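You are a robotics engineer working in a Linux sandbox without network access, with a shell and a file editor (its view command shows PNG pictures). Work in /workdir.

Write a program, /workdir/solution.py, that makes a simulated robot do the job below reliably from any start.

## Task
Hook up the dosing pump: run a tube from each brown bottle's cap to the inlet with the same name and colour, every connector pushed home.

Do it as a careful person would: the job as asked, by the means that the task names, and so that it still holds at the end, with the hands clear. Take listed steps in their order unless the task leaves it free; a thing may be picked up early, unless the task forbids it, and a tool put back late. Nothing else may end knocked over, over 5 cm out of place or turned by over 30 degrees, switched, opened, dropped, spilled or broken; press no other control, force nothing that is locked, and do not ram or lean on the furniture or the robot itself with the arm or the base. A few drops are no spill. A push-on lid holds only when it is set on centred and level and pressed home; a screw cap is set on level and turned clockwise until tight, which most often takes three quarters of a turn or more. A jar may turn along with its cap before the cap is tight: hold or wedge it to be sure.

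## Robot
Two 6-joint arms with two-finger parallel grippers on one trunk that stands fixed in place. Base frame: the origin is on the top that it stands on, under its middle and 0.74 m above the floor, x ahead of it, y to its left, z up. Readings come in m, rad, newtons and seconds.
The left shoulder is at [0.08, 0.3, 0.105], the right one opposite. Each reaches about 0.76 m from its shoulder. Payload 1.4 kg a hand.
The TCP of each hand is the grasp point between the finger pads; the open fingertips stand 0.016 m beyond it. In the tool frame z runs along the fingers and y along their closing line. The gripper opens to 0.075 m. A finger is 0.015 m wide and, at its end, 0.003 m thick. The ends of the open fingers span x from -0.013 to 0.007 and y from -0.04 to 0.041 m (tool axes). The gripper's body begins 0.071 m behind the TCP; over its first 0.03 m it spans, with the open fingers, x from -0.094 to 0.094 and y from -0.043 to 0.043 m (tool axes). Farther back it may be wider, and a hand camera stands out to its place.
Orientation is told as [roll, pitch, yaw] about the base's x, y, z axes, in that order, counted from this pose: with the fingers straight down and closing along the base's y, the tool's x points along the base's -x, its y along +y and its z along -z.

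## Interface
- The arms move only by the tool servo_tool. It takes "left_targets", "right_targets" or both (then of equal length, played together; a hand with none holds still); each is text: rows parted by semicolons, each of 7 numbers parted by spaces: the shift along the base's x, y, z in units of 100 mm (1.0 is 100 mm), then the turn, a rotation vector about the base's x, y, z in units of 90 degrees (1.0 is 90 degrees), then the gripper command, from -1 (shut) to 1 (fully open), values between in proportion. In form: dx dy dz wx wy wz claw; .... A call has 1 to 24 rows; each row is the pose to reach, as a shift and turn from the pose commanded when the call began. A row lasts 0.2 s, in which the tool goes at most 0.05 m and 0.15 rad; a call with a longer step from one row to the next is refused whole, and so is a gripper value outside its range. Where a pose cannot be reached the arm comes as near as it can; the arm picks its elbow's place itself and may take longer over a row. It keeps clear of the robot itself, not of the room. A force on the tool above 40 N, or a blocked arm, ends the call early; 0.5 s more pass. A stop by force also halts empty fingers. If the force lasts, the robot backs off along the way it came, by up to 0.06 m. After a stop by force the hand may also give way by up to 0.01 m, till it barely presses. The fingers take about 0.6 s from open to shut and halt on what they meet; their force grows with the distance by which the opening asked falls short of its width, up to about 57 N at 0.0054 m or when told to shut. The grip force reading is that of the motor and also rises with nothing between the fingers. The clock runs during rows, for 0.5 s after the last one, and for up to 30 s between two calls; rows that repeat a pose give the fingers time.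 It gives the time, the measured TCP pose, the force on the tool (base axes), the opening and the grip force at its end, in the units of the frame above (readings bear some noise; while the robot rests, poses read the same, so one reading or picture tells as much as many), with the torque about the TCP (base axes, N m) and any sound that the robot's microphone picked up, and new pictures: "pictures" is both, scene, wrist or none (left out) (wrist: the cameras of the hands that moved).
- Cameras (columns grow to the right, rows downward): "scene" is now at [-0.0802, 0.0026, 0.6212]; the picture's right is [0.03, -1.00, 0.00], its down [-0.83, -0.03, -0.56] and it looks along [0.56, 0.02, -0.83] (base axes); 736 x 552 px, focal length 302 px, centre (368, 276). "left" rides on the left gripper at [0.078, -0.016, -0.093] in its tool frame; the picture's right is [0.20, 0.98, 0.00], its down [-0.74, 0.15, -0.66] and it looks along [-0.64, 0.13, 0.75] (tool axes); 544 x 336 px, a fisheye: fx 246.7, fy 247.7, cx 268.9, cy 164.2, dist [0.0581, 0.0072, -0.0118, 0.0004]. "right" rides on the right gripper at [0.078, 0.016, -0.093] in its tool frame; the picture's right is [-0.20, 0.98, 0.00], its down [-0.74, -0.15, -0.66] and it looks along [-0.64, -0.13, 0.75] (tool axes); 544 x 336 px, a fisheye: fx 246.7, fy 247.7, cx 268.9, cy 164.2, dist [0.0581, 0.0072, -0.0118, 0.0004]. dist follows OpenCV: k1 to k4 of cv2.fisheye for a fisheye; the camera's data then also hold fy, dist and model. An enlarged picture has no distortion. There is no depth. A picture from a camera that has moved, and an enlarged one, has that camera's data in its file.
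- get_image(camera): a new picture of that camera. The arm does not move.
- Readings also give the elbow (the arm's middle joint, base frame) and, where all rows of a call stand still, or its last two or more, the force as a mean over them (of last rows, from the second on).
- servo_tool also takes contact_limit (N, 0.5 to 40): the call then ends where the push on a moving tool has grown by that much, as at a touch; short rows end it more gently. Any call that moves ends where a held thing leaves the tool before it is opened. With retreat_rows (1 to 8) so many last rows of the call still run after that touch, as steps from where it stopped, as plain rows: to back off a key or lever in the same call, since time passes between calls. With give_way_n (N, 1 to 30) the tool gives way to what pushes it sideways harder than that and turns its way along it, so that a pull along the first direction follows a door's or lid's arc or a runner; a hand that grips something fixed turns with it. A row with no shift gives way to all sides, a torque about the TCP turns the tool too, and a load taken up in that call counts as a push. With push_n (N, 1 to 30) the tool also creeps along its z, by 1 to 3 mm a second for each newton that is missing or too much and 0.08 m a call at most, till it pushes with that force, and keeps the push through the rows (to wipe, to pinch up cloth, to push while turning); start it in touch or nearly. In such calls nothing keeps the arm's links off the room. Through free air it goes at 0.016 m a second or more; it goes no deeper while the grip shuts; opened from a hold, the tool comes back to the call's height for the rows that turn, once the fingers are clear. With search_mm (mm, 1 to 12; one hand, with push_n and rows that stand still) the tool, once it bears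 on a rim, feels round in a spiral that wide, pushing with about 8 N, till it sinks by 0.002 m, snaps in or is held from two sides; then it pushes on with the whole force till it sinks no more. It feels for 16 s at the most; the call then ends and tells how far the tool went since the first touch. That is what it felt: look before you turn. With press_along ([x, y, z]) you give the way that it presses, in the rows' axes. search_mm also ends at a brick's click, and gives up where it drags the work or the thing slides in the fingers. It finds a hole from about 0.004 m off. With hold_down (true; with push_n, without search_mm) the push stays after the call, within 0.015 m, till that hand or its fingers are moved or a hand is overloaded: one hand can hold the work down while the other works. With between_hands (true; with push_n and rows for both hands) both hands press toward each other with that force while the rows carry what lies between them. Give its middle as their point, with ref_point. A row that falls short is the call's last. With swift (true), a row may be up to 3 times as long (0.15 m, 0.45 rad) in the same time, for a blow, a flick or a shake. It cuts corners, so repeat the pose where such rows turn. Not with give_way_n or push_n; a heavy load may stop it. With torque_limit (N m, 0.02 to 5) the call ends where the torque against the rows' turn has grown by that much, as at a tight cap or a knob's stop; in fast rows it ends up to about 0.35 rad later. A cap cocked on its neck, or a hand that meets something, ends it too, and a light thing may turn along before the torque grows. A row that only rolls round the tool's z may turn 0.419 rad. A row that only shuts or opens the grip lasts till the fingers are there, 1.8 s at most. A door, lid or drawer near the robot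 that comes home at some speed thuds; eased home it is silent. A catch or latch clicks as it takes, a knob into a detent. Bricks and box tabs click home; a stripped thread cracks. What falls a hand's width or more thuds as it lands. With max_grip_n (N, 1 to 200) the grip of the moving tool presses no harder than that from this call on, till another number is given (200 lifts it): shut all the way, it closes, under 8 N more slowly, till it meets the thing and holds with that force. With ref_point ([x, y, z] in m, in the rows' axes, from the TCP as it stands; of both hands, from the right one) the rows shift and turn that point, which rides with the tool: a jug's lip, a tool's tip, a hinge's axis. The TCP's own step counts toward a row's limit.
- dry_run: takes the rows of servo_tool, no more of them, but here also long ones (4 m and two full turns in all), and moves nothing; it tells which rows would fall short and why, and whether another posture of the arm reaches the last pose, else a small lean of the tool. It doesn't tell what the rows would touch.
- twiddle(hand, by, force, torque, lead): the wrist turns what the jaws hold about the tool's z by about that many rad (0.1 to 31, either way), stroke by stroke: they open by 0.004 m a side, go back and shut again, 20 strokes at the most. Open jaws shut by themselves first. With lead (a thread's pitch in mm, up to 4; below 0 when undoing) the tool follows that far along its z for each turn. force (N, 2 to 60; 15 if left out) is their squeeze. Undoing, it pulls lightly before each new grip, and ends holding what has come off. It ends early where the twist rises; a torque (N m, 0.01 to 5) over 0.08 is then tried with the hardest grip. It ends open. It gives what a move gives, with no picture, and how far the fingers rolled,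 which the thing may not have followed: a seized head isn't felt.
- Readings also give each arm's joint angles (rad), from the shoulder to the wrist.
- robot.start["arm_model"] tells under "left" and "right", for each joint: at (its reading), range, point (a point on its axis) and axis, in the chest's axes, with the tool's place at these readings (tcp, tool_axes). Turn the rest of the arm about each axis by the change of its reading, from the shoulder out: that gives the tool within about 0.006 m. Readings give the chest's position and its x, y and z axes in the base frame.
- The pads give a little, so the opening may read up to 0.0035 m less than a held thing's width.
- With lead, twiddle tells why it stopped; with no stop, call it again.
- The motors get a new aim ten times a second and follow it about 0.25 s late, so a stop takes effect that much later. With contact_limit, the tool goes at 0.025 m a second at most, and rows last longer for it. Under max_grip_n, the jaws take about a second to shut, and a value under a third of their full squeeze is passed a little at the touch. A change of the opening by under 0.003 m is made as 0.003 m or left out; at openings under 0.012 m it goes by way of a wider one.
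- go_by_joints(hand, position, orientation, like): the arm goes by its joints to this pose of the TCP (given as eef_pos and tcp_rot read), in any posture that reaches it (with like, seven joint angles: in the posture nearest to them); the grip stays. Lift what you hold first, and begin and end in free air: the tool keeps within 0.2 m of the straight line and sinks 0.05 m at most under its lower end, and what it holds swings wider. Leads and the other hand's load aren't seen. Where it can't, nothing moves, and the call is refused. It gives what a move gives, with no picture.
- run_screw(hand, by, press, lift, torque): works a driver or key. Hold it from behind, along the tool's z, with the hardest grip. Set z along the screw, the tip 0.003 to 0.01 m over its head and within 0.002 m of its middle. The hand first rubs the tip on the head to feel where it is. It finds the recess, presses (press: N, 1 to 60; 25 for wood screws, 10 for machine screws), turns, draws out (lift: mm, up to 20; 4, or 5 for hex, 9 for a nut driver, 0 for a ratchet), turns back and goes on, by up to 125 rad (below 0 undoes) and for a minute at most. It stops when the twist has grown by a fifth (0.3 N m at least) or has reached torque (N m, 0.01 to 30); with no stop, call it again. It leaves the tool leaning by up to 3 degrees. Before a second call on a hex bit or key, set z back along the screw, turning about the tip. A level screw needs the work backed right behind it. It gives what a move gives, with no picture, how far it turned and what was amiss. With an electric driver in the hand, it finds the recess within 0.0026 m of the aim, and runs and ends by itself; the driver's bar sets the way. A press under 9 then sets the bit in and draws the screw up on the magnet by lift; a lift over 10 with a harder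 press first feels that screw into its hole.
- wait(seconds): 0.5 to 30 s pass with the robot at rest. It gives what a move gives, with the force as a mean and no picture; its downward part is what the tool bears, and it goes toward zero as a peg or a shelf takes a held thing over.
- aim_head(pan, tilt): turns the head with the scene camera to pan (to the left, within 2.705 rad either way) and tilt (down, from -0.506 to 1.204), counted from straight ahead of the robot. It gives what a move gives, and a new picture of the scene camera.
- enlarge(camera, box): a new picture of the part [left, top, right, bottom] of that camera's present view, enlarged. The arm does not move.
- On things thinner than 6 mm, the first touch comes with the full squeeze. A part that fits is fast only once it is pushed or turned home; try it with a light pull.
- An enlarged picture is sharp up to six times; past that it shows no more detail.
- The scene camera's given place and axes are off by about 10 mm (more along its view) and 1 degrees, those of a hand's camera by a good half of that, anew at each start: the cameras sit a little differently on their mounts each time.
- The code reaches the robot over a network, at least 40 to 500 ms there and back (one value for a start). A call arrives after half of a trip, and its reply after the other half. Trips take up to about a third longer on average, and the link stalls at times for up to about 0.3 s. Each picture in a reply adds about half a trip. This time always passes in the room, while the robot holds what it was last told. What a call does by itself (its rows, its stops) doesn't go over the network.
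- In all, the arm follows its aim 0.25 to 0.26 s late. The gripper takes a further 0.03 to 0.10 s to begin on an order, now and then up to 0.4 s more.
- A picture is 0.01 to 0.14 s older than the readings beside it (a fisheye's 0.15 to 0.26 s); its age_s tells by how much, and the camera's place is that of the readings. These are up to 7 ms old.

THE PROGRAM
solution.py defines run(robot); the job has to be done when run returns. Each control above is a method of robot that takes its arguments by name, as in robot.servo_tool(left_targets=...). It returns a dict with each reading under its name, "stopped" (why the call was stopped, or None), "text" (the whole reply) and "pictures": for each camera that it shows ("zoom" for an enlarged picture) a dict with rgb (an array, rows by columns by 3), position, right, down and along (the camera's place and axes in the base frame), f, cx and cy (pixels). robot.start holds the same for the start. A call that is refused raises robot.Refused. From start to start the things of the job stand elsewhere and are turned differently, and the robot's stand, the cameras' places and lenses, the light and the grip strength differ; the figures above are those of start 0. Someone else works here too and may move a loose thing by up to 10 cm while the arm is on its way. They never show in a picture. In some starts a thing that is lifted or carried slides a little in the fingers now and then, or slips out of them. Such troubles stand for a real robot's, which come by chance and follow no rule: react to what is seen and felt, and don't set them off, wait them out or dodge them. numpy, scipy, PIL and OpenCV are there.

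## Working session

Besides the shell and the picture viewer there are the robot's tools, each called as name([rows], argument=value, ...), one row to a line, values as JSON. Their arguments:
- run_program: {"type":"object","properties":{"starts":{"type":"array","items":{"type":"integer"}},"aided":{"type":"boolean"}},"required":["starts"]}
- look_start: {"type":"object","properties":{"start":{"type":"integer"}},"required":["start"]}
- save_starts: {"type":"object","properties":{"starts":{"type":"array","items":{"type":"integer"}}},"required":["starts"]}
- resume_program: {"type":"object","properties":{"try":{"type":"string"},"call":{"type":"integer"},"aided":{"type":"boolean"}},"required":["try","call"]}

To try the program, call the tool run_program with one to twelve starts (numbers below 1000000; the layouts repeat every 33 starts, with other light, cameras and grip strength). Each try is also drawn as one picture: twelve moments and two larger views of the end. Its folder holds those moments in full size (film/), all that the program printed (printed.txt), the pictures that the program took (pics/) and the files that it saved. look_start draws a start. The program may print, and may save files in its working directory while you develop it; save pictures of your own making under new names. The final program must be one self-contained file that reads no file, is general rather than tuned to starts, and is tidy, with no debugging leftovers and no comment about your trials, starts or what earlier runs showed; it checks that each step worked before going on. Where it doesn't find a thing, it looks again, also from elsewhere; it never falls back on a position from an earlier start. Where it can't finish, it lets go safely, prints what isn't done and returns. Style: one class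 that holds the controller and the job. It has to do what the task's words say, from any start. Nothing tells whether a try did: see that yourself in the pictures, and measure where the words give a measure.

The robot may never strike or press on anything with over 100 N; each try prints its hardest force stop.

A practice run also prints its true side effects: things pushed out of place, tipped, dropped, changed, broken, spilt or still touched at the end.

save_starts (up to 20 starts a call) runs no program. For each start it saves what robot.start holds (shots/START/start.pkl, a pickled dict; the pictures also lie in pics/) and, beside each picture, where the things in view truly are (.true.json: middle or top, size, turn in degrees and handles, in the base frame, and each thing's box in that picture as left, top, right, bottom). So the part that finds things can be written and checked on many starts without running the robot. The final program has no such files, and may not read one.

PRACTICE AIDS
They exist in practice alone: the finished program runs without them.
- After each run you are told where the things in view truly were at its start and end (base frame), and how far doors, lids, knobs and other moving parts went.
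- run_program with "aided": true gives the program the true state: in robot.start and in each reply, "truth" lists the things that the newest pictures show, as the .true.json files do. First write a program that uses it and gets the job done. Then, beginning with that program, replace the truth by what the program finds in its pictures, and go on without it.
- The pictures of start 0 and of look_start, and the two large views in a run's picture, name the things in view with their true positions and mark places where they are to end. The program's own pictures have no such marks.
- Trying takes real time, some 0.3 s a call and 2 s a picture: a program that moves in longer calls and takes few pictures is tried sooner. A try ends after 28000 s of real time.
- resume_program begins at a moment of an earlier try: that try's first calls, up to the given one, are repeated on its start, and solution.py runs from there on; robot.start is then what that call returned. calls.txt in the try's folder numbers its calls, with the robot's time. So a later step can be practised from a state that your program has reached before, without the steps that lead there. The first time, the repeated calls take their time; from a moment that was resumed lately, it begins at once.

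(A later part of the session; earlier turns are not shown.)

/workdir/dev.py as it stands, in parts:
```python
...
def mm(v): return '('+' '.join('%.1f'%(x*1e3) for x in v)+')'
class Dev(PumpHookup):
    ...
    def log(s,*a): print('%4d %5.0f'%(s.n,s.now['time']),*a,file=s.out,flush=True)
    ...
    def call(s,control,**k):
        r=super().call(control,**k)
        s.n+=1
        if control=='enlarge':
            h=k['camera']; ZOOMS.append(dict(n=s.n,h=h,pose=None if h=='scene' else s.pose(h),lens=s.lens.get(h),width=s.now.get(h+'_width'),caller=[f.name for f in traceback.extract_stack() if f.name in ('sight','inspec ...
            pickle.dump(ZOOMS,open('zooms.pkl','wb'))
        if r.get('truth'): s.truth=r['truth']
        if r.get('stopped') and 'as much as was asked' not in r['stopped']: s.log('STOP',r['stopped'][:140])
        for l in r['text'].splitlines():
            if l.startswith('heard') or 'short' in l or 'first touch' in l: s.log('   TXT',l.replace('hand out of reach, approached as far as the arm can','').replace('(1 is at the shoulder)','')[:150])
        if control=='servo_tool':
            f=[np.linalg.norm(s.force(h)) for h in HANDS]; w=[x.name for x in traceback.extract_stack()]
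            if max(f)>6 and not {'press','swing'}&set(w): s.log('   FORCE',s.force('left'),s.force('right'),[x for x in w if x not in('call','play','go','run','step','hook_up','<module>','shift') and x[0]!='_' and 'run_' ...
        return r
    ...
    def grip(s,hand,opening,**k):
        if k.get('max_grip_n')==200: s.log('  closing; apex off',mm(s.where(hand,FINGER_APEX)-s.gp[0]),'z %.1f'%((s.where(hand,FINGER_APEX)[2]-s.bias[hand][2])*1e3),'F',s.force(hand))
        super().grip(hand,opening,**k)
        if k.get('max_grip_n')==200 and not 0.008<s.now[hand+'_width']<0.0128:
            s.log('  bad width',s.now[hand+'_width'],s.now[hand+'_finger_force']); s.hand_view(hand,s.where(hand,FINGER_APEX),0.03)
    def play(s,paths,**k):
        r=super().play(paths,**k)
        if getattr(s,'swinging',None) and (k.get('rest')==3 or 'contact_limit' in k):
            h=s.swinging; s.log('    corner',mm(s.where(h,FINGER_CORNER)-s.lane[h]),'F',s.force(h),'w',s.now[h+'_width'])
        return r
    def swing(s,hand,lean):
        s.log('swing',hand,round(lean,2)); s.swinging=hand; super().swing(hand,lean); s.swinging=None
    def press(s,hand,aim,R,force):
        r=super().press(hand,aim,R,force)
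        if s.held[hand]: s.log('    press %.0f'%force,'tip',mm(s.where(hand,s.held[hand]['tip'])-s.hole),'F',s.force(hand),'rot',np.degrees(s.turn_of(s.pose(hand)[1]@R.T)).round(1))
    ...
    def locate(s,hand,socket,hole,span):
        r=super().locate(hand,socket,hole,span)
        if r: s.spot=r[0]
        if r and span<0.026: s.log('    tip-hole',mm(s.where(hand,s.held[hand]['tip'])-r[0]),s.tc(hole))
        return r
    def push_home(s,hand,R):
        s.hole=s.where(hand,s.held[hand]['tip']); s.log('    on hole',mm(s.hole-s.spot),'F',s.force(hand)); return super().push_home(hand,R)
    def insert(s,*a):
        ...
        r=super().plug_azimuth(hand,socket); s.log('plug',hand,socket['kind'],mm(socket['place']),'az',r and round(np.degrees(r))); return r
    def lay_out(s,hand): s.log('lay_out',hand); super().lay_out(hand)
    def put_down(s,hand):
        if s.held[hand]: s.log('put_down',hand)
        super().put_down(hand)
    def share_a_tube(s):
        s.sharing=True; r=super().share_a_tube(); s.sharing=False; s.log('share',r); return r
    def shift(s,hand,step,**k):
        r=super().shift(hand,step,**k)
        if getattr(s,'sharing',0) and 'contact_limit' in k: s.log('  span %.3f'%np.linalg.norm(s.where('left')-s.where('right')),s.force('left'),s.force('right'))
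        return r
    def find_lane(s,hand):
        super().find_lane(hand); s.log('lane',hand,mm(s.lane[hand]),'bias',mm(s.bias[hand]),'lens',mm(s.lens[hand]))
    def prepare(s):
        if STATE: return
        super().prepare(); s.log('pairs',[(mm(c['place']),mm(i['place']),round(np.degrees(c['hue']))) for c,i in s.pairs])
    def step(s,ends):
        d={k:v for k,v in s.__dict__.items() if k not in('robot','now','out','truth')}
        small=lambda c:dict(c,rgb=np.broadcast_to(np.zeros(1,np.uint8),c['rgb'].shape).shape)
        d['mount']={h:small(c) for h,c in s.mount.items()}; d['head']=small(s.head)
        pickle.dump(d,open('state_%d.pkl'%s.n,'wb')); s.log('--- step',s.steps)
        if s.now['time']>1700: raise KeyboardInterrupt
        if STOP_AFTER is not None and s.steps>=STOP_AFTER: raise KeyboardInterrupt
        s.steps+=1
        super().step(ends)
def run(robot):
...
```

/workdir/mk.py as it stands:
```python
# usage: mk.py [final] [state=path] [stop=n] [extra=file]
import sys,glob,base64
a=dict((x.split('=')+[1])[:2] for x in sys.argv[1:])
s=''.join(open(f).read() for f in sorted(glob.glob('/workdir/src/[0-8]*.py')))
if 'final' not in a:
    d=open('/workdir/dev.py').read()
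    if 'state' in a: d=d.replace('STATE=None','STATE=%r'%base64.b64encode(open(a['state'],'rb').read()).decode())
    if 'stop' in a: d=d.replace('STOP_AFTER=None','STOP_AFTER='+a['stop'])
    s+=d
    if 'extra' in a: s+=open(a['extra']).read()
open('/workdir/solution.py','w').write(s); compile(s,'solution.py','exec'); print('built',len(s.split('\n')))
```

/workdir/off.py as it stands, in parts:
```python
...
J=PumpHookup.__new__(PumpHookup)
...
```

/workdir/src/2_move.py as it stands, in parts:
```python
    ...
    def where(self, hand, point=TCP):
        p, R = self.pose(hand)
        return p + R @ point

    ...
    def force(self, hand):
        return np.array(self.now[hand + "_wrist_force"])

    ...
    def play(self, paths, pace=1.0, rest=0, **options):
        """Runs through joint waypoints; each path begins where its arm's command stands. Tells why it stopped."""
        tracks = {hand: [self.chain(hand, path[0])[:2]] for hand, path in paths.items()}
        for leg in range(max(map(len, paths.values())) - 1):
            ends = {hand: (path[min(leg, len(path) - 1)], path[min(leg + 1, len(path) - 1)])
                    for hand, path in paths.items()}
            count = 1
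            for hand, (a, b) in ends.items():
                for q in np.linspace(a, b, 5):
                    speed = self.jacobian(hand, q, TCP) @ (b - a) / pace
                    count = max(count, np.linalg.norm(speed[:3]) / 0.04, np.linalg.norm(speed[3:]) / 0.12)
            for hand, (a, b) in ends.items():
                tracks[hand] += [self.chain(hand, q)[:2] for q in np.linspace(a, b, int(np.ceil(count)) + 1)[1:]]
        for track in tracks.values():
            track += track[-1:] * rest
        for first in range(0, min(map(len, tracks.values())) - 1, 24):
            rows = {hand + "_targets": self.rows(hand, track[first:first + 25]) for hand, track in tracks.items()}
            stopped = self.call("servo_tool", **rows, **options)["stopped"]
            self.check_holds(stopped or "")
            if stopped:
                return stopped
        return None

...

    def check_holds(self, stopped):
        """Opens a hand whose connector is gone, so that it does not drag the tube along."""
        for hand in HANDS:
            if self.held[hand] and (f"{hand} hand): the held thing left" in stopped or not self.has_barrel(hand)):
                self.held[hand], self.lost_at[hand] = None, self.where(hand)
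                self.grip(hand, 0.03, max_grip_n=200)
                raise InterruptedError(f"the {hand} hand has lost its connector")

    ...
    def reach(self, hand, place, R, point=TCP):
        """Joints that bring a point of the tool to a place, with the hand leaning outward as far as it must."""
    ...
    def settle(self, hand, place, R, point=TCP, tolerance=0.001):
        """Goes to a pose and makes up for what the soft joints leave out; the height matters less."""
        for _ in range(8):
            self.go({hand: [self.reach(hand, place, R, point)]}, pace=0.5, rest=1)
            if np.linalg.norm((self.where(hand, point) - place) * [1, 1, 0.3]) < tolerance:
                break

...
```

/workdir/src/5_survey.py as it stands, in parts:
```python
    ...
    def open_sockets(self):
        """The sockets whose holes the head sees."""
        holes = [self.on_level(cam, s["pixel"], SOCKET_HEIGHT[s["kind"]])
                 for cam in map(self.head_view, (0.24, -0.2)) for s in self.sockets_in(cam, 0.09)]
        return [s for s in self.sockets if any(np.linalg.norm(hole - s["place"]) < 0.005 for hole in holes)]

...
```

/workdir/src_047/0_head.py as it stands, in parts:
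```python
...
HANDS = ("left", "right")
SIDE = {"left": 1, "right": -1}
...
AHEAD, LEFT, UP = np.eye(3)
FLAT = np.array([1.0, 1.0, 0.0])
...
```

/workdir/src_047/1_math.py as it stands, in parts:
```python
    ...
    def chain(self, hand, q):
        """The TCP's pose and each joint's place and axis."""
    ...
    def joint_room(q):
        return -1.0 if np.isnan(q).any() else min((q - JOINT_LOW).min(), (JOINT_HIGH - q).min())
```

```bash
        """The grasp with the most room. Only a proper one leaves the connector fit to be swung round."""
        styles = [(PICK_ANGLE, 1, 0.0, True)]
        if not proper:
            styles += [(np.pi / 2, way, roll, False) for way in (1, -1) for roll in (0.0, 0.12, -0.12)]
        others = [c for c in self.lying if np.linalg.norm((c["middle"] - connector["middle"])[:2]) > 0.008]
        options = []
        for angle, way, roll, fit in styles:
            for yaw in (0.0, 0.2, -0.2, 0.4, -0.4):
                grasp = {"axes": self.turn(yaw * UP) @ self.turn(roll * AHEAD) @ self.grip_axes(way * AHEAD, UP, angle),
                         "apex": -BARREL_RADIUS * UP - (0.0025 * (AHEAD + self.heading(yaw)) if fit else 0.0),
                         "way": way, "proper": fit, "opening": 0.02 + 0.015 * abs(yaw)}
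                place, R = self.grasp_pose(connector, grasp)
                p = place - R @ FINGER_APEX
                if self.joint_room(self.joints_for(hand, p + self.bias[hand] + 0.01 * UP, R)) < 0.02:
                    continue
                room = self.clearance(hand, p, R, grasp["opening"])
                crowd = min(self.room_at(place + R @ [x, side * (grasp["opening"] / 2 + 0.0015), 0], others)
                            for x in (-0.005, 0.008) for side in (-1, 1))
                if room > (0.003 if fit else -0.001):
                    options.append(dict(grasp, score=min(room, 0.012) + min(crowd, 0.01) - 0.006 * abs(yaw)
                                        - 0.05 * abs(roll) - (0.0 if fit else 0.02)))
        return max(options, key=lambda option: option["score"], default=None)

    def recognise(self, hand, connector):
        """This connector of the head's as the hand sees it, going by all the connectors in view."""
        guess = connector["middle"] * FLAT + self.bias[hand] + BARREL_RADIUS * UP
        seen = [c for c in self.lying_connectors(self.hand_view(hand, guess, 0.06), guess[2], 0.005) if c["fit"] > 0.5]

        def misfit(candidate):
            offset = (candidate["middle"] - connector["middle"]) * FLAT
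            turned = np.linalg.norm(np.cross(candidate["axis"], connector["axis"]))
            rest = sum(min(self.nearest(self.lying, c["middle"] - offset)[1] / 0.005, 2.0) ** 2 for c in seen)
            return (np.linalg.norm(offset - self.bias[hand] * FLAT) / 0.012) ** 2 + (turned / 0.2) ** 2 + rest

        return min((c for c in seen if self.nearest([c], guess)[1] < 0.03), key=misfit, default=None)

    def pick(self, hand, connector, proper=True):
        """Takes a connector from the bench; tells whether it did."""
        place, R = self.grasp_pose(connector, self.best_grasp(hand, connector, proper))
        place = place + self.bias[hand]
        self.opening[hand] = 0.0
        self.go({hand: [self.reach(hand, place + z * UP, R, FINGER_APEX) for z in (TRAVEL_HEIGHT, 0.12)]})
        for offset in ((0.0, 0.0, 0.07), (0.025, 0.0, 0.05), (0.0, 0.0, 0.035)):
            self.go({hand: [self.reach(hand, place + offset, R, FINGER_APEX)]}, rest=1)
            seen = self.recognise(hand, connector)
            if seen:
                break
        grasp = seen and self.best_grasp(hand, dict(connector, axis=seen["axis"]), proper)
        self.misses.append(connector)
        if not grasp:
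            self.say("the connector is not where it was seen")
            return False
        self.opening[hand] = grasp["opening"]
        for height in (0.03, 0.016):
            place, R = self.grasp_pose(seen, grasp)
            self.settle(hand, place + height * UP, R, FINGER_APEX, 0.002)
            cam = self.hand_view(hand, seen["middle"], 0.03)
            closer, gap = self.nearest([c for c in self.lying_connectors(cam, seen["middle"][2], 0.004)
                                        if c["fit"] > 0.6 and c["axis"] @ seen["axis"] > 0.8], seen["middle"])
            if gap < 0.012:
                seen = closer
        place, R = self.grasp_pose(seen, grasp)
        self.settle(hand, place + 0.012 * UP, R, FINGER_APEX)
        for _ in range(3):
            self.go({hand: [self.reach(hand, place - 0.015 * UP, R, FINGER_APEX)]}, pace=0.2, contact_limit=3)
            if self.where(hand, FINGER_APEX)[2] < place[2] + 0.005:
                break
        self.opening[hand] = 0.015
        self.shift(hand, -0.002 * UP, rest=1)
        self.grip(hand, 0.0, max_grip_n=200)
        self.lying = [c for c in self.lying if c is not connector]
        if not self.has_barrel(hand):
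            self.say(f"the {hand} hand did not get hold of one barrel")
            self.let_go(hand)
            return False
        self.misses.pop()
        self.held[hand] = {"way": grasp["way"], "proper": grasp["proper"], "swung": False, "tries": 0}
        self.shift(hand, 0.04 * UP, pace=0.5)
        return True

    def let_go(self, hand):
        self.held[hand], self.lost_at[hand] = None, self.where(hand)
        self.grip(hand, 0.028)
        self.shift(hand, 0.04 * UP, pace=0.5)

    def free_spot(self, aheads, ys):
        """The spot of the open bench that is farthest from the lying tubes and from where picking has failed."""
        return max((np.array([self.row + ahead, y, 0.0]) for ahead in aheads for y in ys),
                   key=lambda spot: min(self.room_at(spot, self.lying + self.misses[-3:]), 0.025))

    def carrying(self, hand, y, height=TRAVEL_HEIGHT, x=None):
        """Joints for holding a connector over the open bench with its tube toward the middle."""
        place = np.array([self.row + 0.17 if x is None else x, y, height]) + self.bias[hand]
        return self.reach(hand, place, self.grip_axes(self.held[hand]["way"] * SIDE[hand] * LEFT, UP, 1.3))

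    def put_down(self, hand):
        """Lays a held connector on a free spot of this hand's side, its spigot outward."""
        if not self.held[hand]:
            return
        x, y, _ = self.free_spot((0.16, 0.14, 0.18, 0.12, 0.2), self.middle + SIDE[hand] * np.array([0.2, 0.23, 0.17]))
        self.travel(hand, self.carrying(hand, y, x=x), 0.36)
        self.go({hand: [self.carrying(hand, y, z, x) for z in (0.1, 0.05)]}, pace=0.6)
        for _ in range(3):
            if self.where(hand)[2] > 0.03 + self.bias[hand][2]:
                self.go({hand: [self.carrying(hand, y, 0.005, x)]}, pace=0.25, contact_limit=3)
        self.let_go(hand)

    def lay_out(self, hand):
        """Hoists a tube by one end till it hangs free, and lays its other end on a free spot; returns that spot."""
        side, path = SIDE[hand], []
        spot = self.free_spot((0.18, 0.19, 0.17, 0.2, 0.16, 0.21, 0.15), [-0.12 * side])
        for aside, height, pitch in ((0.34, 0.22, 1.1), (0.26, 0.33, 0.7), (0.17, 0.43, 0.2), (0.09, 0.5, -0.3),
                                     (0.0, 0.5, -0.3), (0.02, 0.42, 0.0), (0.12, 0.34, 0.5), (0.25, 0.26, 0.9)):
            hanging = spot + self.bias[hand] + [0.0, side * aside, height]
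            out = self.unit((hanging - self.arm_base(hand)) * FLAT)
            fingers, outward = np.cos(pitch) * out - np.sin(pitch) * UP, side * np.cross(UP, out)
            spigot = np.sin(PICK_ANGLE) * outward + np.cos(PICK_ANGLE) * fingers
            path.append(self.reach(hand, hanging + 0.085 * spigot * FLAT,
                                   self.grip_axes(fingers, self.held[hand]["way"] * outward, 0.0)))
        self.go({hand: path[:5]}, pace=0.7)
        self.call("wait", seconds=2.0)
        self.go({hand: path[5:] + [self.carrying(hand, spot[1] + 0.45 * side, x=spot[0])]}, pace=0.5)
        return spot

    def find_other_end(self, hand, afresh):
        """The connector at the other end of this hand's tube, lying where the other hand can take it."""
        other, side = OTHER[hand], SIDE[hand]
        outward = np.clip((self.where(hand)[1] - self.bias[hand][1] - self.middle) * side + 0.01, 0.15, 0.34)
        self.travel(hand, self.carrying(hand, self.middle + side * outward))
        moved = self.survey([-side])
        if len(moved) > 1:
            moved = [c for c in moved if 0.44 < np.linalg.norm(c["middle"] + self.bias[hand] - self.where(hand)) < 0.5]
        if len(moved) == 1 and not afresh and self.best_grasp(other, moved[0]):
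            return moved[0]
        for _ in range(3):
            spot = self.lay_out(hand)
            end, gap = self.nearest(self.survey([-side]), spot)
            if gap < 0.15 and self.best_grasp(other, end):
                return end
            self.misses.append({"middle": spot, "axis": LEFT})
        return None

    def share_a_tube(self):
        """Whether the hands hold the two ends of one tube: it comes taut when they part."""
        self.rise(HANDS)
        self.go({hand: [self.carrying(hand, self.middle + SIDE[hand] * (TUBE_SPAN / 2 - 0.045))] for hand in HANDS},
                pace=0.6)
        span = np.linalg.norm(self.where("left") - self.where("right"))
        for _ in range(3):
            taut = self.shift("left", (TUBE_SPAN + 0.03 - span) * LEFT, pace=0.25, contact_limit=3)
            span, before = np.linalg.norm(self.where("left") - self.where("right")), span
            if not taut or span > TUBE_SPAN - 0.035 or span < before + 0.005:
                break
        self.shift("left", -0.07 * LEFT)
        return taut and span < TUBE_SPAN + 0.012

    def inspect(self, hand):
        """Measures how the connector sits in the fingers; tells whether it could."""
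        cam = self.hand_view(hand, self.where(hand, np.array([0.003, 0.0, 0.016])), 0.026)
        seen = self.held_connector(self.in_tool_frame(cam, *self.pose(hand)))
        if not seen or seen["fit"] < 0.55:
            return False
        self.held[hand].update(seen, tip=seen["middle"] + SPIGOT_TIP * seen["axis"],
                               angle=np.arctan2(seen["axis"][0], seen["axis"][2]))
        return True

E
cat > src/7_plug.py <<'E'
    # ---------------------------------------------------------------- swinging a connector round

    def wanted_angle(self, hand, socket):
        """Close to its base an arm has room only for a spigot nearly along the fingers; far off it must lean."""
        distance = np.linalg.norm((socket["place"] - self.arm_base(hand))[:2])
        return np.radians(np.interp(distance, (0.115, 0.16, 0.22, 0.44), (9, 16, 20, 27)))

    def in_lane(self, hand, ahead, height):
        """Joints for the fingers down in front of this hand's rack."""
        return self.reach(hand, self.lane[hand] + [ahead, 0.0, height], FINGERS_DOWN, FINGER_CORNER)

    def swing(self, hand, lean):
        """Draws the spigot against the rack in a loose grip, so that the connector turns in the fingers."""
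        held, wall = self.held[hand], self.lane[hand] + 0.019 * UP
        lead = held["tip"][0] - FINGER_CORNER[0]
        self.go({hand: [self.in_lane(hand, 0.06, 0.035)]}, pace=0.7)
        self.settle(hand, wall + [lead + 0.022, 0.0, -0.002], FINGERS_DOWN, FINGER_CORNER)
        for _ in range(4):
            self.go({hand: [self.in_lane(hand, lead - 0.018, 0.017)]}, pace=0.25, contact_limit=3)
            met = self.where(hand, FINGER_CORNER) - self.lane[hand]
            if met[0] < lead + 0.005:
                break
        self.grip(hand, 0.0, max_grip_n=1)
        path = [self.joints(hand)]
        if held["angle"] > 0.7:
            # A spigot that stands steeply on the wall cannot slide, so the hand first rises round its tip.
            path += [self.in_lane(hand, met[0] - part * (lead - 0.001), met[2] + up)
                     for part, up in ((0.1, 0.004), (0.5, 0.01), (1.0, 0.014), (0.9, 0.02 - met[2]))]
            self.play({hand: path}, pace=0.2, rest=1)
        aim, height = path[-1], wall[2]
        steps = [(3, 0.0), (5, 0.0)] + [(5, a) for a in np.linspace(0, lean, 1 + int(np.ceil(lean / 0.16)))[1:]]
        for count, (force, angle) in enumerate(steps + [(2, lean)]):
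            corner = self.where(hand, FINGER_CORNER)
            height += 0.7 * (wall[2] - corner[2])
            R = self.turn(angle * LEFT) @ FINGERS_DOWN
            place = np.array([max(corner[0], wall[0] + met[0] - lead - 0.006), wall[1], height])
            q = self.joints_for(hand, place - R @ FINGER_CORNER, R)
            q = q + self.yielding(hand, q, FINGER_CORNER + 0.003 * UP, -force * AHEAD)
            regrip = {"max_grip_n": 200} if count == len(steps) else {}
            aim = self.joints(hand) if self.play({hand: [aim, q]}, pace=0.5, rest=3, **regrip) else q
        self.play({hand: [aim, self.in_lane(hand, 0.05, 0.04)]}, pace=0.7)

    def ready_connector(self, hand, socket, tethered):
        """Swings the held connector to the angle that its socket needs, or finds it in need of a better grip."""
        held, wanted = self.held[hand], self.wanted_angle(hand, socket)
        lean, entry = max(np.radians(26) - wanted, 0.0) / 0.84, 0.08 if tethered else 0.16
        self.travel(hand, self.in_lane(hand, entry, TRAVEL_HEIGHT))
        try:
            for attempt in range(4):
                for height in (0.07, 0.09):
                    self.go({hand: [self.in_lane(hand, entry, height)]}, pace=0.7, rest=1)
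                    sits = self.inspect(hand) and held["middle"][0] > -0.0075 and held["middle"][2] < 0.0175
                    if sits:
                        break
                held["swung"] = held["proper"] = sits and held["angle"] < wanted + np.radians(5)
                if held["swung"] or not sits or attempt == 3:
                    return
                if held["angle"] < 0.7:
                    lean = min(lean + np.clip(held["angle"] - wanted, 0.1, 0.25), 0.6)
                self.swing(hand, lean)
        except InterruptedError:
            self.go({hand: [self.in_lane(hand, 0.05, 0.04), self.in_lane(hand, entry, 0.07)]}, pace=0.5, max_grip_n=200)
            raise

    # ---------------------------------------------------------------- plugging in

    def plug_axes(self, hand, azimuth, normal):
        """Tool axes that point the held spigot into a hole, with the camera toward this azimuth."""
        axis = self.held[hand]["axis"]
        across = self.unit(np.cross(axis, AHEAD))
        beside = self.unit(np.cross(-normal, self.heading(azimuth)))
        return np.c_[-normal, beside, np.cross(-normal, beside)] @ np.array([axis, across, np.cross(axis, across)])

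    def plug_azimuth(self, hand, socket):
        """The way to face that leaves the joints, the bench and the robot itself the most room for the push."""
        tip, options = self.held[hand]["tip"], []
        for azimuth in np.radians(np.arange(120, 241, 10)):
            R = self.plug_axes(hand, azimuth, UP)
            p = socket["place"] - 0.009 * UP - R @ tip
            q = self.joints_for(hand, p + self.bias[hand] + 0.012 * UP, R)
            if self.joint_room(q) > -0.03:
                loaded = q + self.yielding(hand, q, tip, -26 * UP)
                room = self.clearance(hand, p + 0.012 * UP, R, 0.03)
                score = (min(self.joint_room(q), 0.2) + 10 * min(room, 0.012)
                         - 2 * np.linalg.norm(self.chain(hand, loaded)[0] - p) - 0.03 * abs(azimuth - np.pi)
                         - 0.05 * sum(abs(azimuth - tried) < 0.25 for tried in socket["tried"]))
                options.append((score, azimuth, q, loaded))
        options.sort(key=lambda option: -option[0])
        for _, azimuth, q, loaded in options:
            track = [self.chain(hand, x)[:2] for x in (*np.linspace(self.joints(hand), q, 5), loaded)]
            text = self.call("dry_run", **{hand + "_targets": self.rows(hand, track)})["text"]
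            if not re.search(r"short: row [\d, ]*5", text):
                return azimuth
        return options[0][1] if options else None

    def press(self, hand, aim, R, force):
        """One step toward pressing the spigot down with this force, the tool kept at R; returns the new command."""
        J = self.jacobian(hand, self.joints(hand), self.held[hand]["tip"])
        twist = np.r_[0, 0, 0, 0.7 * self.turn_of(R @ self.pose(hand)[1].T)]
        step = (1.1 * J[:3].T @ (self.force(hand) - force * UP) / JOINT_STIFFNESS
                + np.linalg.solve(J.T @ J + 1e-4 * np.eye(6), J.T @ twist))
        stopped = self.play({hand: [aim, aim + step]}, pace=0.35, rest=2)
        return self.joints(hand) if stopped else aim + step

    def locate(self, hand, socket, hole, span):
        """Sights the hole; returns it as the readings will tell it once the spigot is there, and its seen axis."""
        seen = self.sight(hand, socket, hole, span)
        if seen is None:
            return None
        tip = self.where(hand, self.held[hand]["tip"])
        return tip + self.turn(np.cross(seen[1], UP)) @ (seen[0] - tip), seen[1]

    def align(self, hand, socket, azimuth):
        """Finds the hole from ever nearer; a touch just beyond it tells how far the spigot reaches."""
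        held, hole, normal = self.held[hand], socket["place"] + self.bias[hand], UP
        beyond = -0.008 * self.heading(azimuth)
        for offset, span in ((0.045 * UP, 0.055), (0.018 * UP, 0.028), (0.008 * UP + beyond, 0.025)):
            R = self.plug_axes(hand, azimuth, normal)
            self.settle(hand, hole + offset, R, held["tip"], offset[2] / 8)
            if span > 0.04 and self.inspect(hand) and held["angle"] > self.wanted_angle(hand, socket) + 0.14:
                held["swung"] = False
                return None
            seen = self.locate(hand, socket, hole, span)
            if not seen:
                return None
            hole, normal = seen[0], self.unit(normal + seen[1] * 3)
        seen = self.bear_down(hand, hole - 0.01 * UP + beyond, R, held["tip"]) and self.sight(hand, socket, hole, 0.025)
        if not seen:
            return None
        lens = self.mount[hand]["place"] + self.lens[hand]
        eye, tip = self.where(hand, lens), self.where(hand, held["tip"])
        held["tip"] = lens + (held["tip"] - lens) * ((seen[0] - eye) @ normal) / ((tip - eye) @ normal)
        return seen[0], self.plug_axes(hand, azimuth, normal)

    def set_on(self, hand, spot, R):
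        """Lowers the spigot into the mouth of a hole, making up for how the arm drifts; tells whether it is there."""
        tip, drift = self.held[hand]["tip"], np.zeros(3)
        for _ in range(6):
            self.settle(hand, spot - drift + 0.003 * UP, R, tip, 0.0005)
            aside = (self.where(hand, tip) - spot) * FLAT
            for depth in (0.002, 0.0025, 0.003):
                self.go({hand: [self.reach(hand, spot - drift - depth * UP, R, tip)]}, pace=0.5, rest=1)
                miss = (self.where(hand, tip) - spot) * FLAT
                if np.linalg.norm(miss) < 0.0009:
                    return True
                if self.force(hand)[2] > 3:
                    break
            drift = 0.4 * drift + 0.5 * (miss - aside)
            self.shift(hand, 0.005 * UP)
        return False

    def push_home(self, hand, R):
        """Pushes with growing force till the connector snaps in or proves to stand on the rim, and eases off."""
        tip, q = self.held[hand]["tip"], self.joints(hand)
        aim, rim = q + self.yielding(hand, q, tip, -self.force(hand)), self.where(hand, tip)[2]
        self.sounds = ""
        for force in (6, 11, 15, 18, 21, 24, 27, 30, 33):
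            aim = self.press(hand, aim, R, force)
            if "snap" in self.sounds or (force >= 18 and rim - self.where(hand, tip)[2] < 0.0035):
                break
        while force > 1:
            force = max(min(force, self.force(hand)[2]) - 8, 1)
            aim = self.press(hand, aim, R, force)
        return "snap" in self.sounds

    def insert(self, hand, socket, hole, R):
        """Sets the spigot on the hole and pushes it home; where it meets the rim, it tries again."""
        tip, rim = self.held[hand]["tip"], self.where(hand, self.held[hand]["tip"])[2]
        for _ in range(2):
            self.shift(hand, (rim + 0.01 - self.where(hand, tip)[2]) * UP)
            self.settle(hand, hole * FLAT + (rim + 0.006) * UP, R, tip)
            seen = self.locate(hand, socket, hole, 0.025)
            if not seen:
                return False
            hole = seen[0]
            if self.set_on(hand, hole * FLAT + rim * UP, R) and self.push_home(hand, R):
                return True
        return False

    def plug(self, hand, socket):
        """Plugs the held connector into a socket, from above the tubes that are there, and draws the hand back."""
        held, inlet = self.held[hand], socket["kind"] == "inlet"
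        if inlet:
            self.follow_pump()
        place = socket["place"] + self.bias[hand]
        way_in = ([0.15, 0.0, 0.16], [0.02, 0.0, 0.16], [0.0, 0.0, 0.07]) if inlet else (
            [0.08, -0.03 * SIDE[hand], 0.08], [0.02, 0.0, 0.07])
        self.travel(hand, self.upright(hand, place + way_in[0] + 0.02 * UP, -AHEAD))
        azimuth = self.plug_azimuth(hand, socket)
        if azimuth is None:
            held["proper"] = False
            return
        socket["tried"].append(azimuth)
        path = [self.reach(hand, place + offset, self.plug_axes(hand, azimuth, UP), held["tip"]) for offset in way_in]
        self.go({hand: path}, pace=0.7)
        try:
            aligned = self.align(hand, socket, azimuth)
            if aligned and self.insert(hand, socket, *aligned):
                socket["plugged"], self.held[hand] = True, None
                self.grip(hand, 0.03)
            elif len(socket["tried"]) % 3 == 0:
                held["proper"] = False
        finally:
            self.shift(hand, 0.025 * UP, pace=0.4)
            if inlet and not self.held[hand]:
                self.rise([hand], 0.31)
            else:
                self.go({hand: path[::-1]}, pace=0.7)

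E
cat > src/8_job.py <<'E'
    # ---------------------------------------------------------------- the job

    def urgency(self, connector):
        """Tubes near the bottles go first, above all one that lies where connectors are swung round."""
        ends = [connector] + [c for c in self.lying
                              if abs(np.linalg.norm(c["middle"] - connector["middle"]) - TUBE_SPAN) < 0.006]
        in_lane = any(np.linalg.norm((end["middle"] + self.bias[hand] - self.lane[hand] - 0.02 * AHEAD)[:2]) < 0.038
                      for end in ends for hand in HANDS)
        misses = sum(np.linalg.norm(c["middle"] - connector["middle"]) < 0.02 for c in self.misses)
        return 0.008 * in_lane - 0.05 * connector["middle"][0] - 0.02 * misses

    def look_for(self, choose):
        """Chooses among the connectors that the head sees, else among those that the hands find as well."""
        self.park(HANDS)
        self.follow_pump()
        self.survey()
        choice = choose()
        if choice is None:
            self.search()
            choice = choose()
        if choice is None:
            raise RuntimeError("no end of the tube is within reach")
        return choice

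    def take_first_end(self):
        """Takes an end of a free tube."""
        def choose():
            options = [(grasp["score"] + self.urgency(c), hand, c, grasp["proper"])
                       for c in self.lying for hand in HANDS if (c["middle"][1] - self.middle) * SIDE[hand] > -0.08
                       for grasp in [self.best_grasp(hand, c) or self.best_grasp(hand, c, False)] if grasp]
            return max(options, key=lambda option: option[0])[1:] if options else None

        self.pick(*self.look_for(choose))

    def take_second_end(self, hand):
        """Takes the other end of the tube that the other hand holds; after a few misses it starts afresh."""
        holder = self.held[OTHER[hand]]
        holder["tries"] += 1
        connector = holder["tries"] < 5 and self.find_other_end(OTHER[hand], afresh=holder["tries"] > 1)
        if not connector:
            holder["proper"] = False
        elif self.pick(hand, connector):
            self.held[hand]["proper"] = False
            if self.share_a_tube():
                self.held[hand]["proper"], holder["tries"], self.spare = True, 0, list(self.lying)
            else:
                self.say("the hands do not hold the same tube")

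    def take_loose_end(self, hand):
        """Takes up again the end that has left this hand while the other end is plugged in."""
        def choose():
            loose = [c for c in self.lying if self.nearest(self.spare, c["middle"])[1] > 0.01]
            connector = self.nearest(loose, self.lost_at[hand])[0]
            return connector if connector and self.best_grasp(hand, connector, False) else None

        self.pick(hand, self.look_for(choose), False)

    def step(self, ends):
        """Does the next thing that this pair of sockets needs, going by what the hands hold."""
        open_ends = [hand for hand, socket in ends.items() if not socket["plugged"]]
        empty = [hand for hand in open_ends if not self.held[hand]]
        awry = [hand for hand in open_ends if self.held[hand] and not self.held[hand]["proper"]]
        unready = [hand for hand in open_ends if self.held[hand] and not self.held[hand]["swung"]]
        if len(empty) == 2:
            self.take_first_end()
        elif awry:
            self.put_down(awry[0])
        elif empty and len(open_ends) == 2:
            self.take_second_end(empty[0])
        elif empty:
            self.take_loose_end(empty[0])
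        elif unready:
            self.ready_connector(unready[0], ends[unready[0]], len(open_ends) == 1)
        else:
            self.plug(open_ends[0], ends[open_ends[0]])

    def hook_up(self, cap, inlet):
        """Runs a tube from a cap to its inlet; the inlet comes first."""
        cap_hand = "left" if cap["place"][1] > inlet["place"][1] else "right"
        for _ in range(40):
            if cap["plugged"] and inlet["plugged"]:
                return
            try:
                self.step({OTHER[cap_hand]: inlet, cap_hand: cap})
            except InterruptedError as mishap:
                self.say(str(mishap))
        raise RuntimeError("a tube could not be hooked up")

    def prepare(self):
        self.park(HANDS)
        self.find_sockets()
        self.map_bench()
        self.survey()
        for hand in HANDS:
            self.calibrate_lens(hand)
            self.find_lane(hand)
            self.park([hand])
        self.pairs.sort(key=lambda pair: (abs(pair[0]["place"][1] - self.middle) > 0.205, pair[0]["place"][1]))

    def work(self):
        """Hooks up every pair, and once more any whose socket is then seen to be open."""
        for _ in range(2):
            for cap, inlet in self.pairs:
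                self.hook_up(cap, inlet)
            self.park(HANDS)
            self.follow_pump()
            for socket in self.open_sockets():
                socket["plugged"] = False
            if all(socket["plugged"] for socket in self.sockets):
                return

    def finish(self):
        for hand in HANDS:
            try:
                self.put_down(hand)
                self.park([hand])
            except (InterruptedError, RuntimeError, self.robot.Refused) as trouble:
                self.say(f"the {hand} hand could not be put away: {trouble}")
        missing = sum(not (cap["plugged"] and inlet["plugged"]) for cap, inlet in self.pairs) if self.pairs else 4
        self.say(f"not done: {missing} of the four tubes are not hooked up" if missing else "all tubes are hooked up")

    def run(self):
        try:
            self.prepare()
            self.work()
        except (InterruptedError, RuntimeError, self.robot.Refused) as trouble:
            self.say(f"giving up: {trouble}")
        self.finish()


def run(robot):
    PumpHookup(robot).run()
E
sed -i 's/SOCKET_HEIGHT\[s\["kind"\]\]), plugged=False)/SOCKET_HEIGHT[s["kind"]]), plugged=False, tried=[])/' src/5_survey.py
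grep -n "self.holds\|make_room\|standby\|last_held" src/*.py; tail -5 src/4_see2.py | cat -A | tail -2 | cut -c1-60; tail -c 50 src/5_survey.py | cat -A
```

```text
            return None$
        return {"middle": middle, "axis": axis, "fit": close
        self.lane[hand] = lane + self.bias[hand]$
$
```

```bash
cd /workdir && cat > ed.py <<'E'
def sub(f,a,b,n=1):
    s=open(f).read(); assert s.count(a)>=1,(f,a); open(f,'w').write(s.replace(a,b,n))
def cut(f,start,end,new=''):
    s=open(f).read(); i=s.index(start); j=s.index(end,i) if end else len(s); open(f,'w').write(s[:i]+new+s[j:])
H,A,M,S,S2,V,P,G,JB=['src/'+x+'.py' for x in ('0_head','1_math','2_move','3_see','4_see2','5_survey','6_pick','7_plug','8_job')]
D='dev.py'
E
python3 - <<'E'
from ed import *
sub(M,'''            stopped = self.call("servo_tool", **rows, **options)["stopped"]
            self.check_holds(stopped or "")
''','''            stopped = self.call("servo_tool", **rows, **options)["stopped"]
            self.check_holds(paths, stopped or "")
''')
sub(M,'''        tracks = {hand: [self.chain(hand, path[0])[:2]]''','''        self.check_holds(paths, "")
        tracks = {hand: [self.chain(hand, path[0])[:2]]''')
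sub(M,'''    def check_holds(self, stopped):''','''    def check_holds(self, hands, stopped):''')
sub(M,'''        for hand in HANDS:
            if self.held[hand] and (f"''','''        for hand in hands:
            if self.held[hand] and (f"''')
sub(P,'''for z in (TRAVEL_HEIGHT, 0.12)]})
''','''for z in (TRAVEL_HEIGHT, 0.09)]})
        self.opening[hand] = 0.035
''')
sub(V,'hole - s["place"]) < 0.005','hole - s["place"]) < 0.008')
cut(G,'        tip, drift = self.held[hand]["tip"], np.zeros(3)','    def push_home','''        tip, drift = self.held[hand]["tip"], np.zeros(3)
        for _ in range(6):
            self.settle(hand, spot - drift + 0.003 * UP, R, tip, 0.0005)
            misses = []
            for place in (spot - drift - 0.002 * UP, spot - 0.0025 * UP, spot - 0.003 * UP):
                self.go({hand: [self.reach(hand, place, R, tip)]}, pace=0.5, rest=1)
                misses.append((self.where(hand, tip) - spot) * FLAT)
                if np.linalg.norm(misses[-1]) < 0.0009:
                    return True
                if self.force(hand)[2] > 3:
                    break
            drift = np.clip(drift + 0.6 * misses[0], -0.003, 0.003)
            self.shift(hand, 0.005 * UP)
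        return False

''')
s=open(S2).read().rstrip('\n')+'\n\n'; open(S2,'w').write(s)
# dev wrapper
sub(D,'if r: s.spot=r[0]','if r: s.spotted=r[0]'); sub(D,'s.hole-s.spot)','s.hole-s.spotted)')
sub(D,"('sight','inspect','pick','survey','calibrate_lens','find_sockets')","('sight','inspect','pick','survey','calibrate_lens','find_sockets','follow_pump','search','open_sockets')")
sub(D,"    def lay_out(s,hand): s.log('lay_out',hand); super().lay_out(hand)\n","""    def lay_out(s,hand):
        r=super().lay_out(hand); s.log('lay_out',hand,mm(r[:2])); return r
    def search(s): super().search(); s.log('SAY search',[mm(c['middle'][:2]) for c in s.lying])
    def open_sockets(s):
        r=super().open_sockets(); s.log('SAY open',[mm(c['place']) for c in r]); return r
    def follow_pump(s):
        a=[x['place'] for x in s.sockets[4:]]; super().follow_pump(); d=np.array([x['place'] for x in s.sockets[4:]])-a
        P=[(t['centre'],t['yaw']) for t in s.truth or [] if 'pump' in t['name']]
        s.log('SAY pump moved' if abs(d).max()>0.004 else '  pump',mm(d[0][:2]),mm(d[3][:2]),P)
    def set_on(s,hand,spot,R):
        s.trace=[]; s.tr=(hand,spot); r=super().set_on(hand,spot,R); s.log('    set_on',r,len(s.trace),' '.join(s.trace[-24:])); s.tr=None; return r
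    def go(s,goals,**k):
        r=super().go(goals,**k)
        if getattr(s,'tr',None) and s.held[s.tr[0]]: s.trace.append('%.1f,%.1f,%.0f'%tuple(1e3*(s.where(s.tr[0],s.held[s.tr[0]]['tip'])-s.tr[1])))
        return r
""")
sub(D,"(k.get('rest')==3 or 'contact_limit' in k)","(k.get('rest')==3 or 'contact_limit' in k or k.get('pace')==0.2)")
sub(D,"s.swinging=hand; super().swing(hand,lean); s.swinging=None","s.swinging=hand\n        try: super().swing(hand,lean)\n        finally: s.swinging=None")
sub(D,"if k.get('max_grip_n')==200: s.log(","if k.get('max_grip_n')==200 and not opening: s.log(")
sub(D,"if k.get('max_grip_n')==200 and not 0.008","if k.get('max_grip_n')==200 and not opening and not 0.008")
sub(D,"s.now['time']>1700","s.now['time']>1900")
sub(D,"s.steps+=1\n","s.steps+=1; s.tr=None; s.sharing=False\n")
E
cat > feas8.py <<'E'
from off import *
J.bias={h:np.zeros(3) for h in HANDS}; J.lying=[]; J.misses=[]; J.middle=0.05
for J.row in (0.175,0.225):
  for hand in HANDS:
    J.held={hand:dict(way=1)}; side=SIDE[hand]
    for ahead in (0.15,0.21):
        out=[]
        J.free_spot=lambda a,y:np.array([J.row+ahead,y[0],0]); J.call=lambda *a,**k:None
        def go(g,**k):
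            for q in g[hand]: out.append('%s%.2f'%((J.chain(hand,q)[0]*100).round().astype(int).tolist(),J.joint_room(q)))
        J.go=go
        try: J.lay_out(hand)
        except Exception as e: out.append(str(e))
        print(J.row,hand,ahead,' '.join(out).replace(', ',','))
E
python3 feas8.py
```

```text
0.175 left 0.15 [36,29,22]0.36 [39,19,33]0.39 [40,8,43]0.46 [41,-1,50]0.52 [41,-11,50]0.51 [41,-9,42]0.49 [40,2,34]0.44 [39,18,26]0.39 [32,33,17]0.05
0.175 left 0.21 [42,29,22]0.39 [45,19,33]0.41 [46,9,43]0.47 [47,0,50]0.51 [47,-10,50]0.51 [47,-8,42]0.49 [46,3,34]0.44 [44,19,26]0.40 [38,33,17]0.06
0.175 right 0.15 [36,-29,22]0.36 [39,-19,33]0.39 [40,-8,43]0.46 [41,1,50]0.52 [41,11,50]0.51 [41,9,42]0.49 [40,-2,34]0.44 [39,-18,26]0.39 [32,-33,17]0.05
0.175 right 0.21 [42,-29,22]0.39 [45,-19,33]0.41 [46,-9,43]0.47 [47,0,50]0.51 [47,10,50]0.51 [47,8,42]0.49 [46,-3,34]0.44 [44,-19,26]0.40 [38,-33,17]0.06
0.225 left 0.15 [41,29,22]0.39 [44,19,33]0.41 [45,8,43]0.47 [46,-1,50]0.52 [46,-11,50]0.51 [46,-8,42]0.49 [45,3,34]0.44 [43,18,26]0.40 [37,33,17]0.06
0.225 left 0.21 [47,29,22]0.40 [49,20,33]0.42 [51,9,43]0.47 [51,0,50]0.51 [52,-10,50]0.51 [52,-8,42]0.49 [51,4,34]0.45 [49,19,26]0.42 [44,33,17]0.05
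0.225 right 0.15 [41,-29,22]0.39 [44,-19,33]0.41 [45,-8,43]0.47 [46,1,50]0.52 [46,11,50]0.51 [46,8,42]0.49 [45,-3,34]0.44 [43,-18,26]0.40 [37,-33,17]0.06
0.225 right 0.21 [47,-29,22]0.40 [49,-20,33]0.42 [51,-9,43]0.47 [51,0,50]0.51 [52,10,50]0.51 [52,8,42]0.49 [51,-4,34]0.45 [49,-19,26]0.42 [44,-33,17]0.05
```

```bash
cd /workdir && python3 mk.py && python3 -m pyflakes solution.py 2>/dev/null | head
```

```text
built 1437
```

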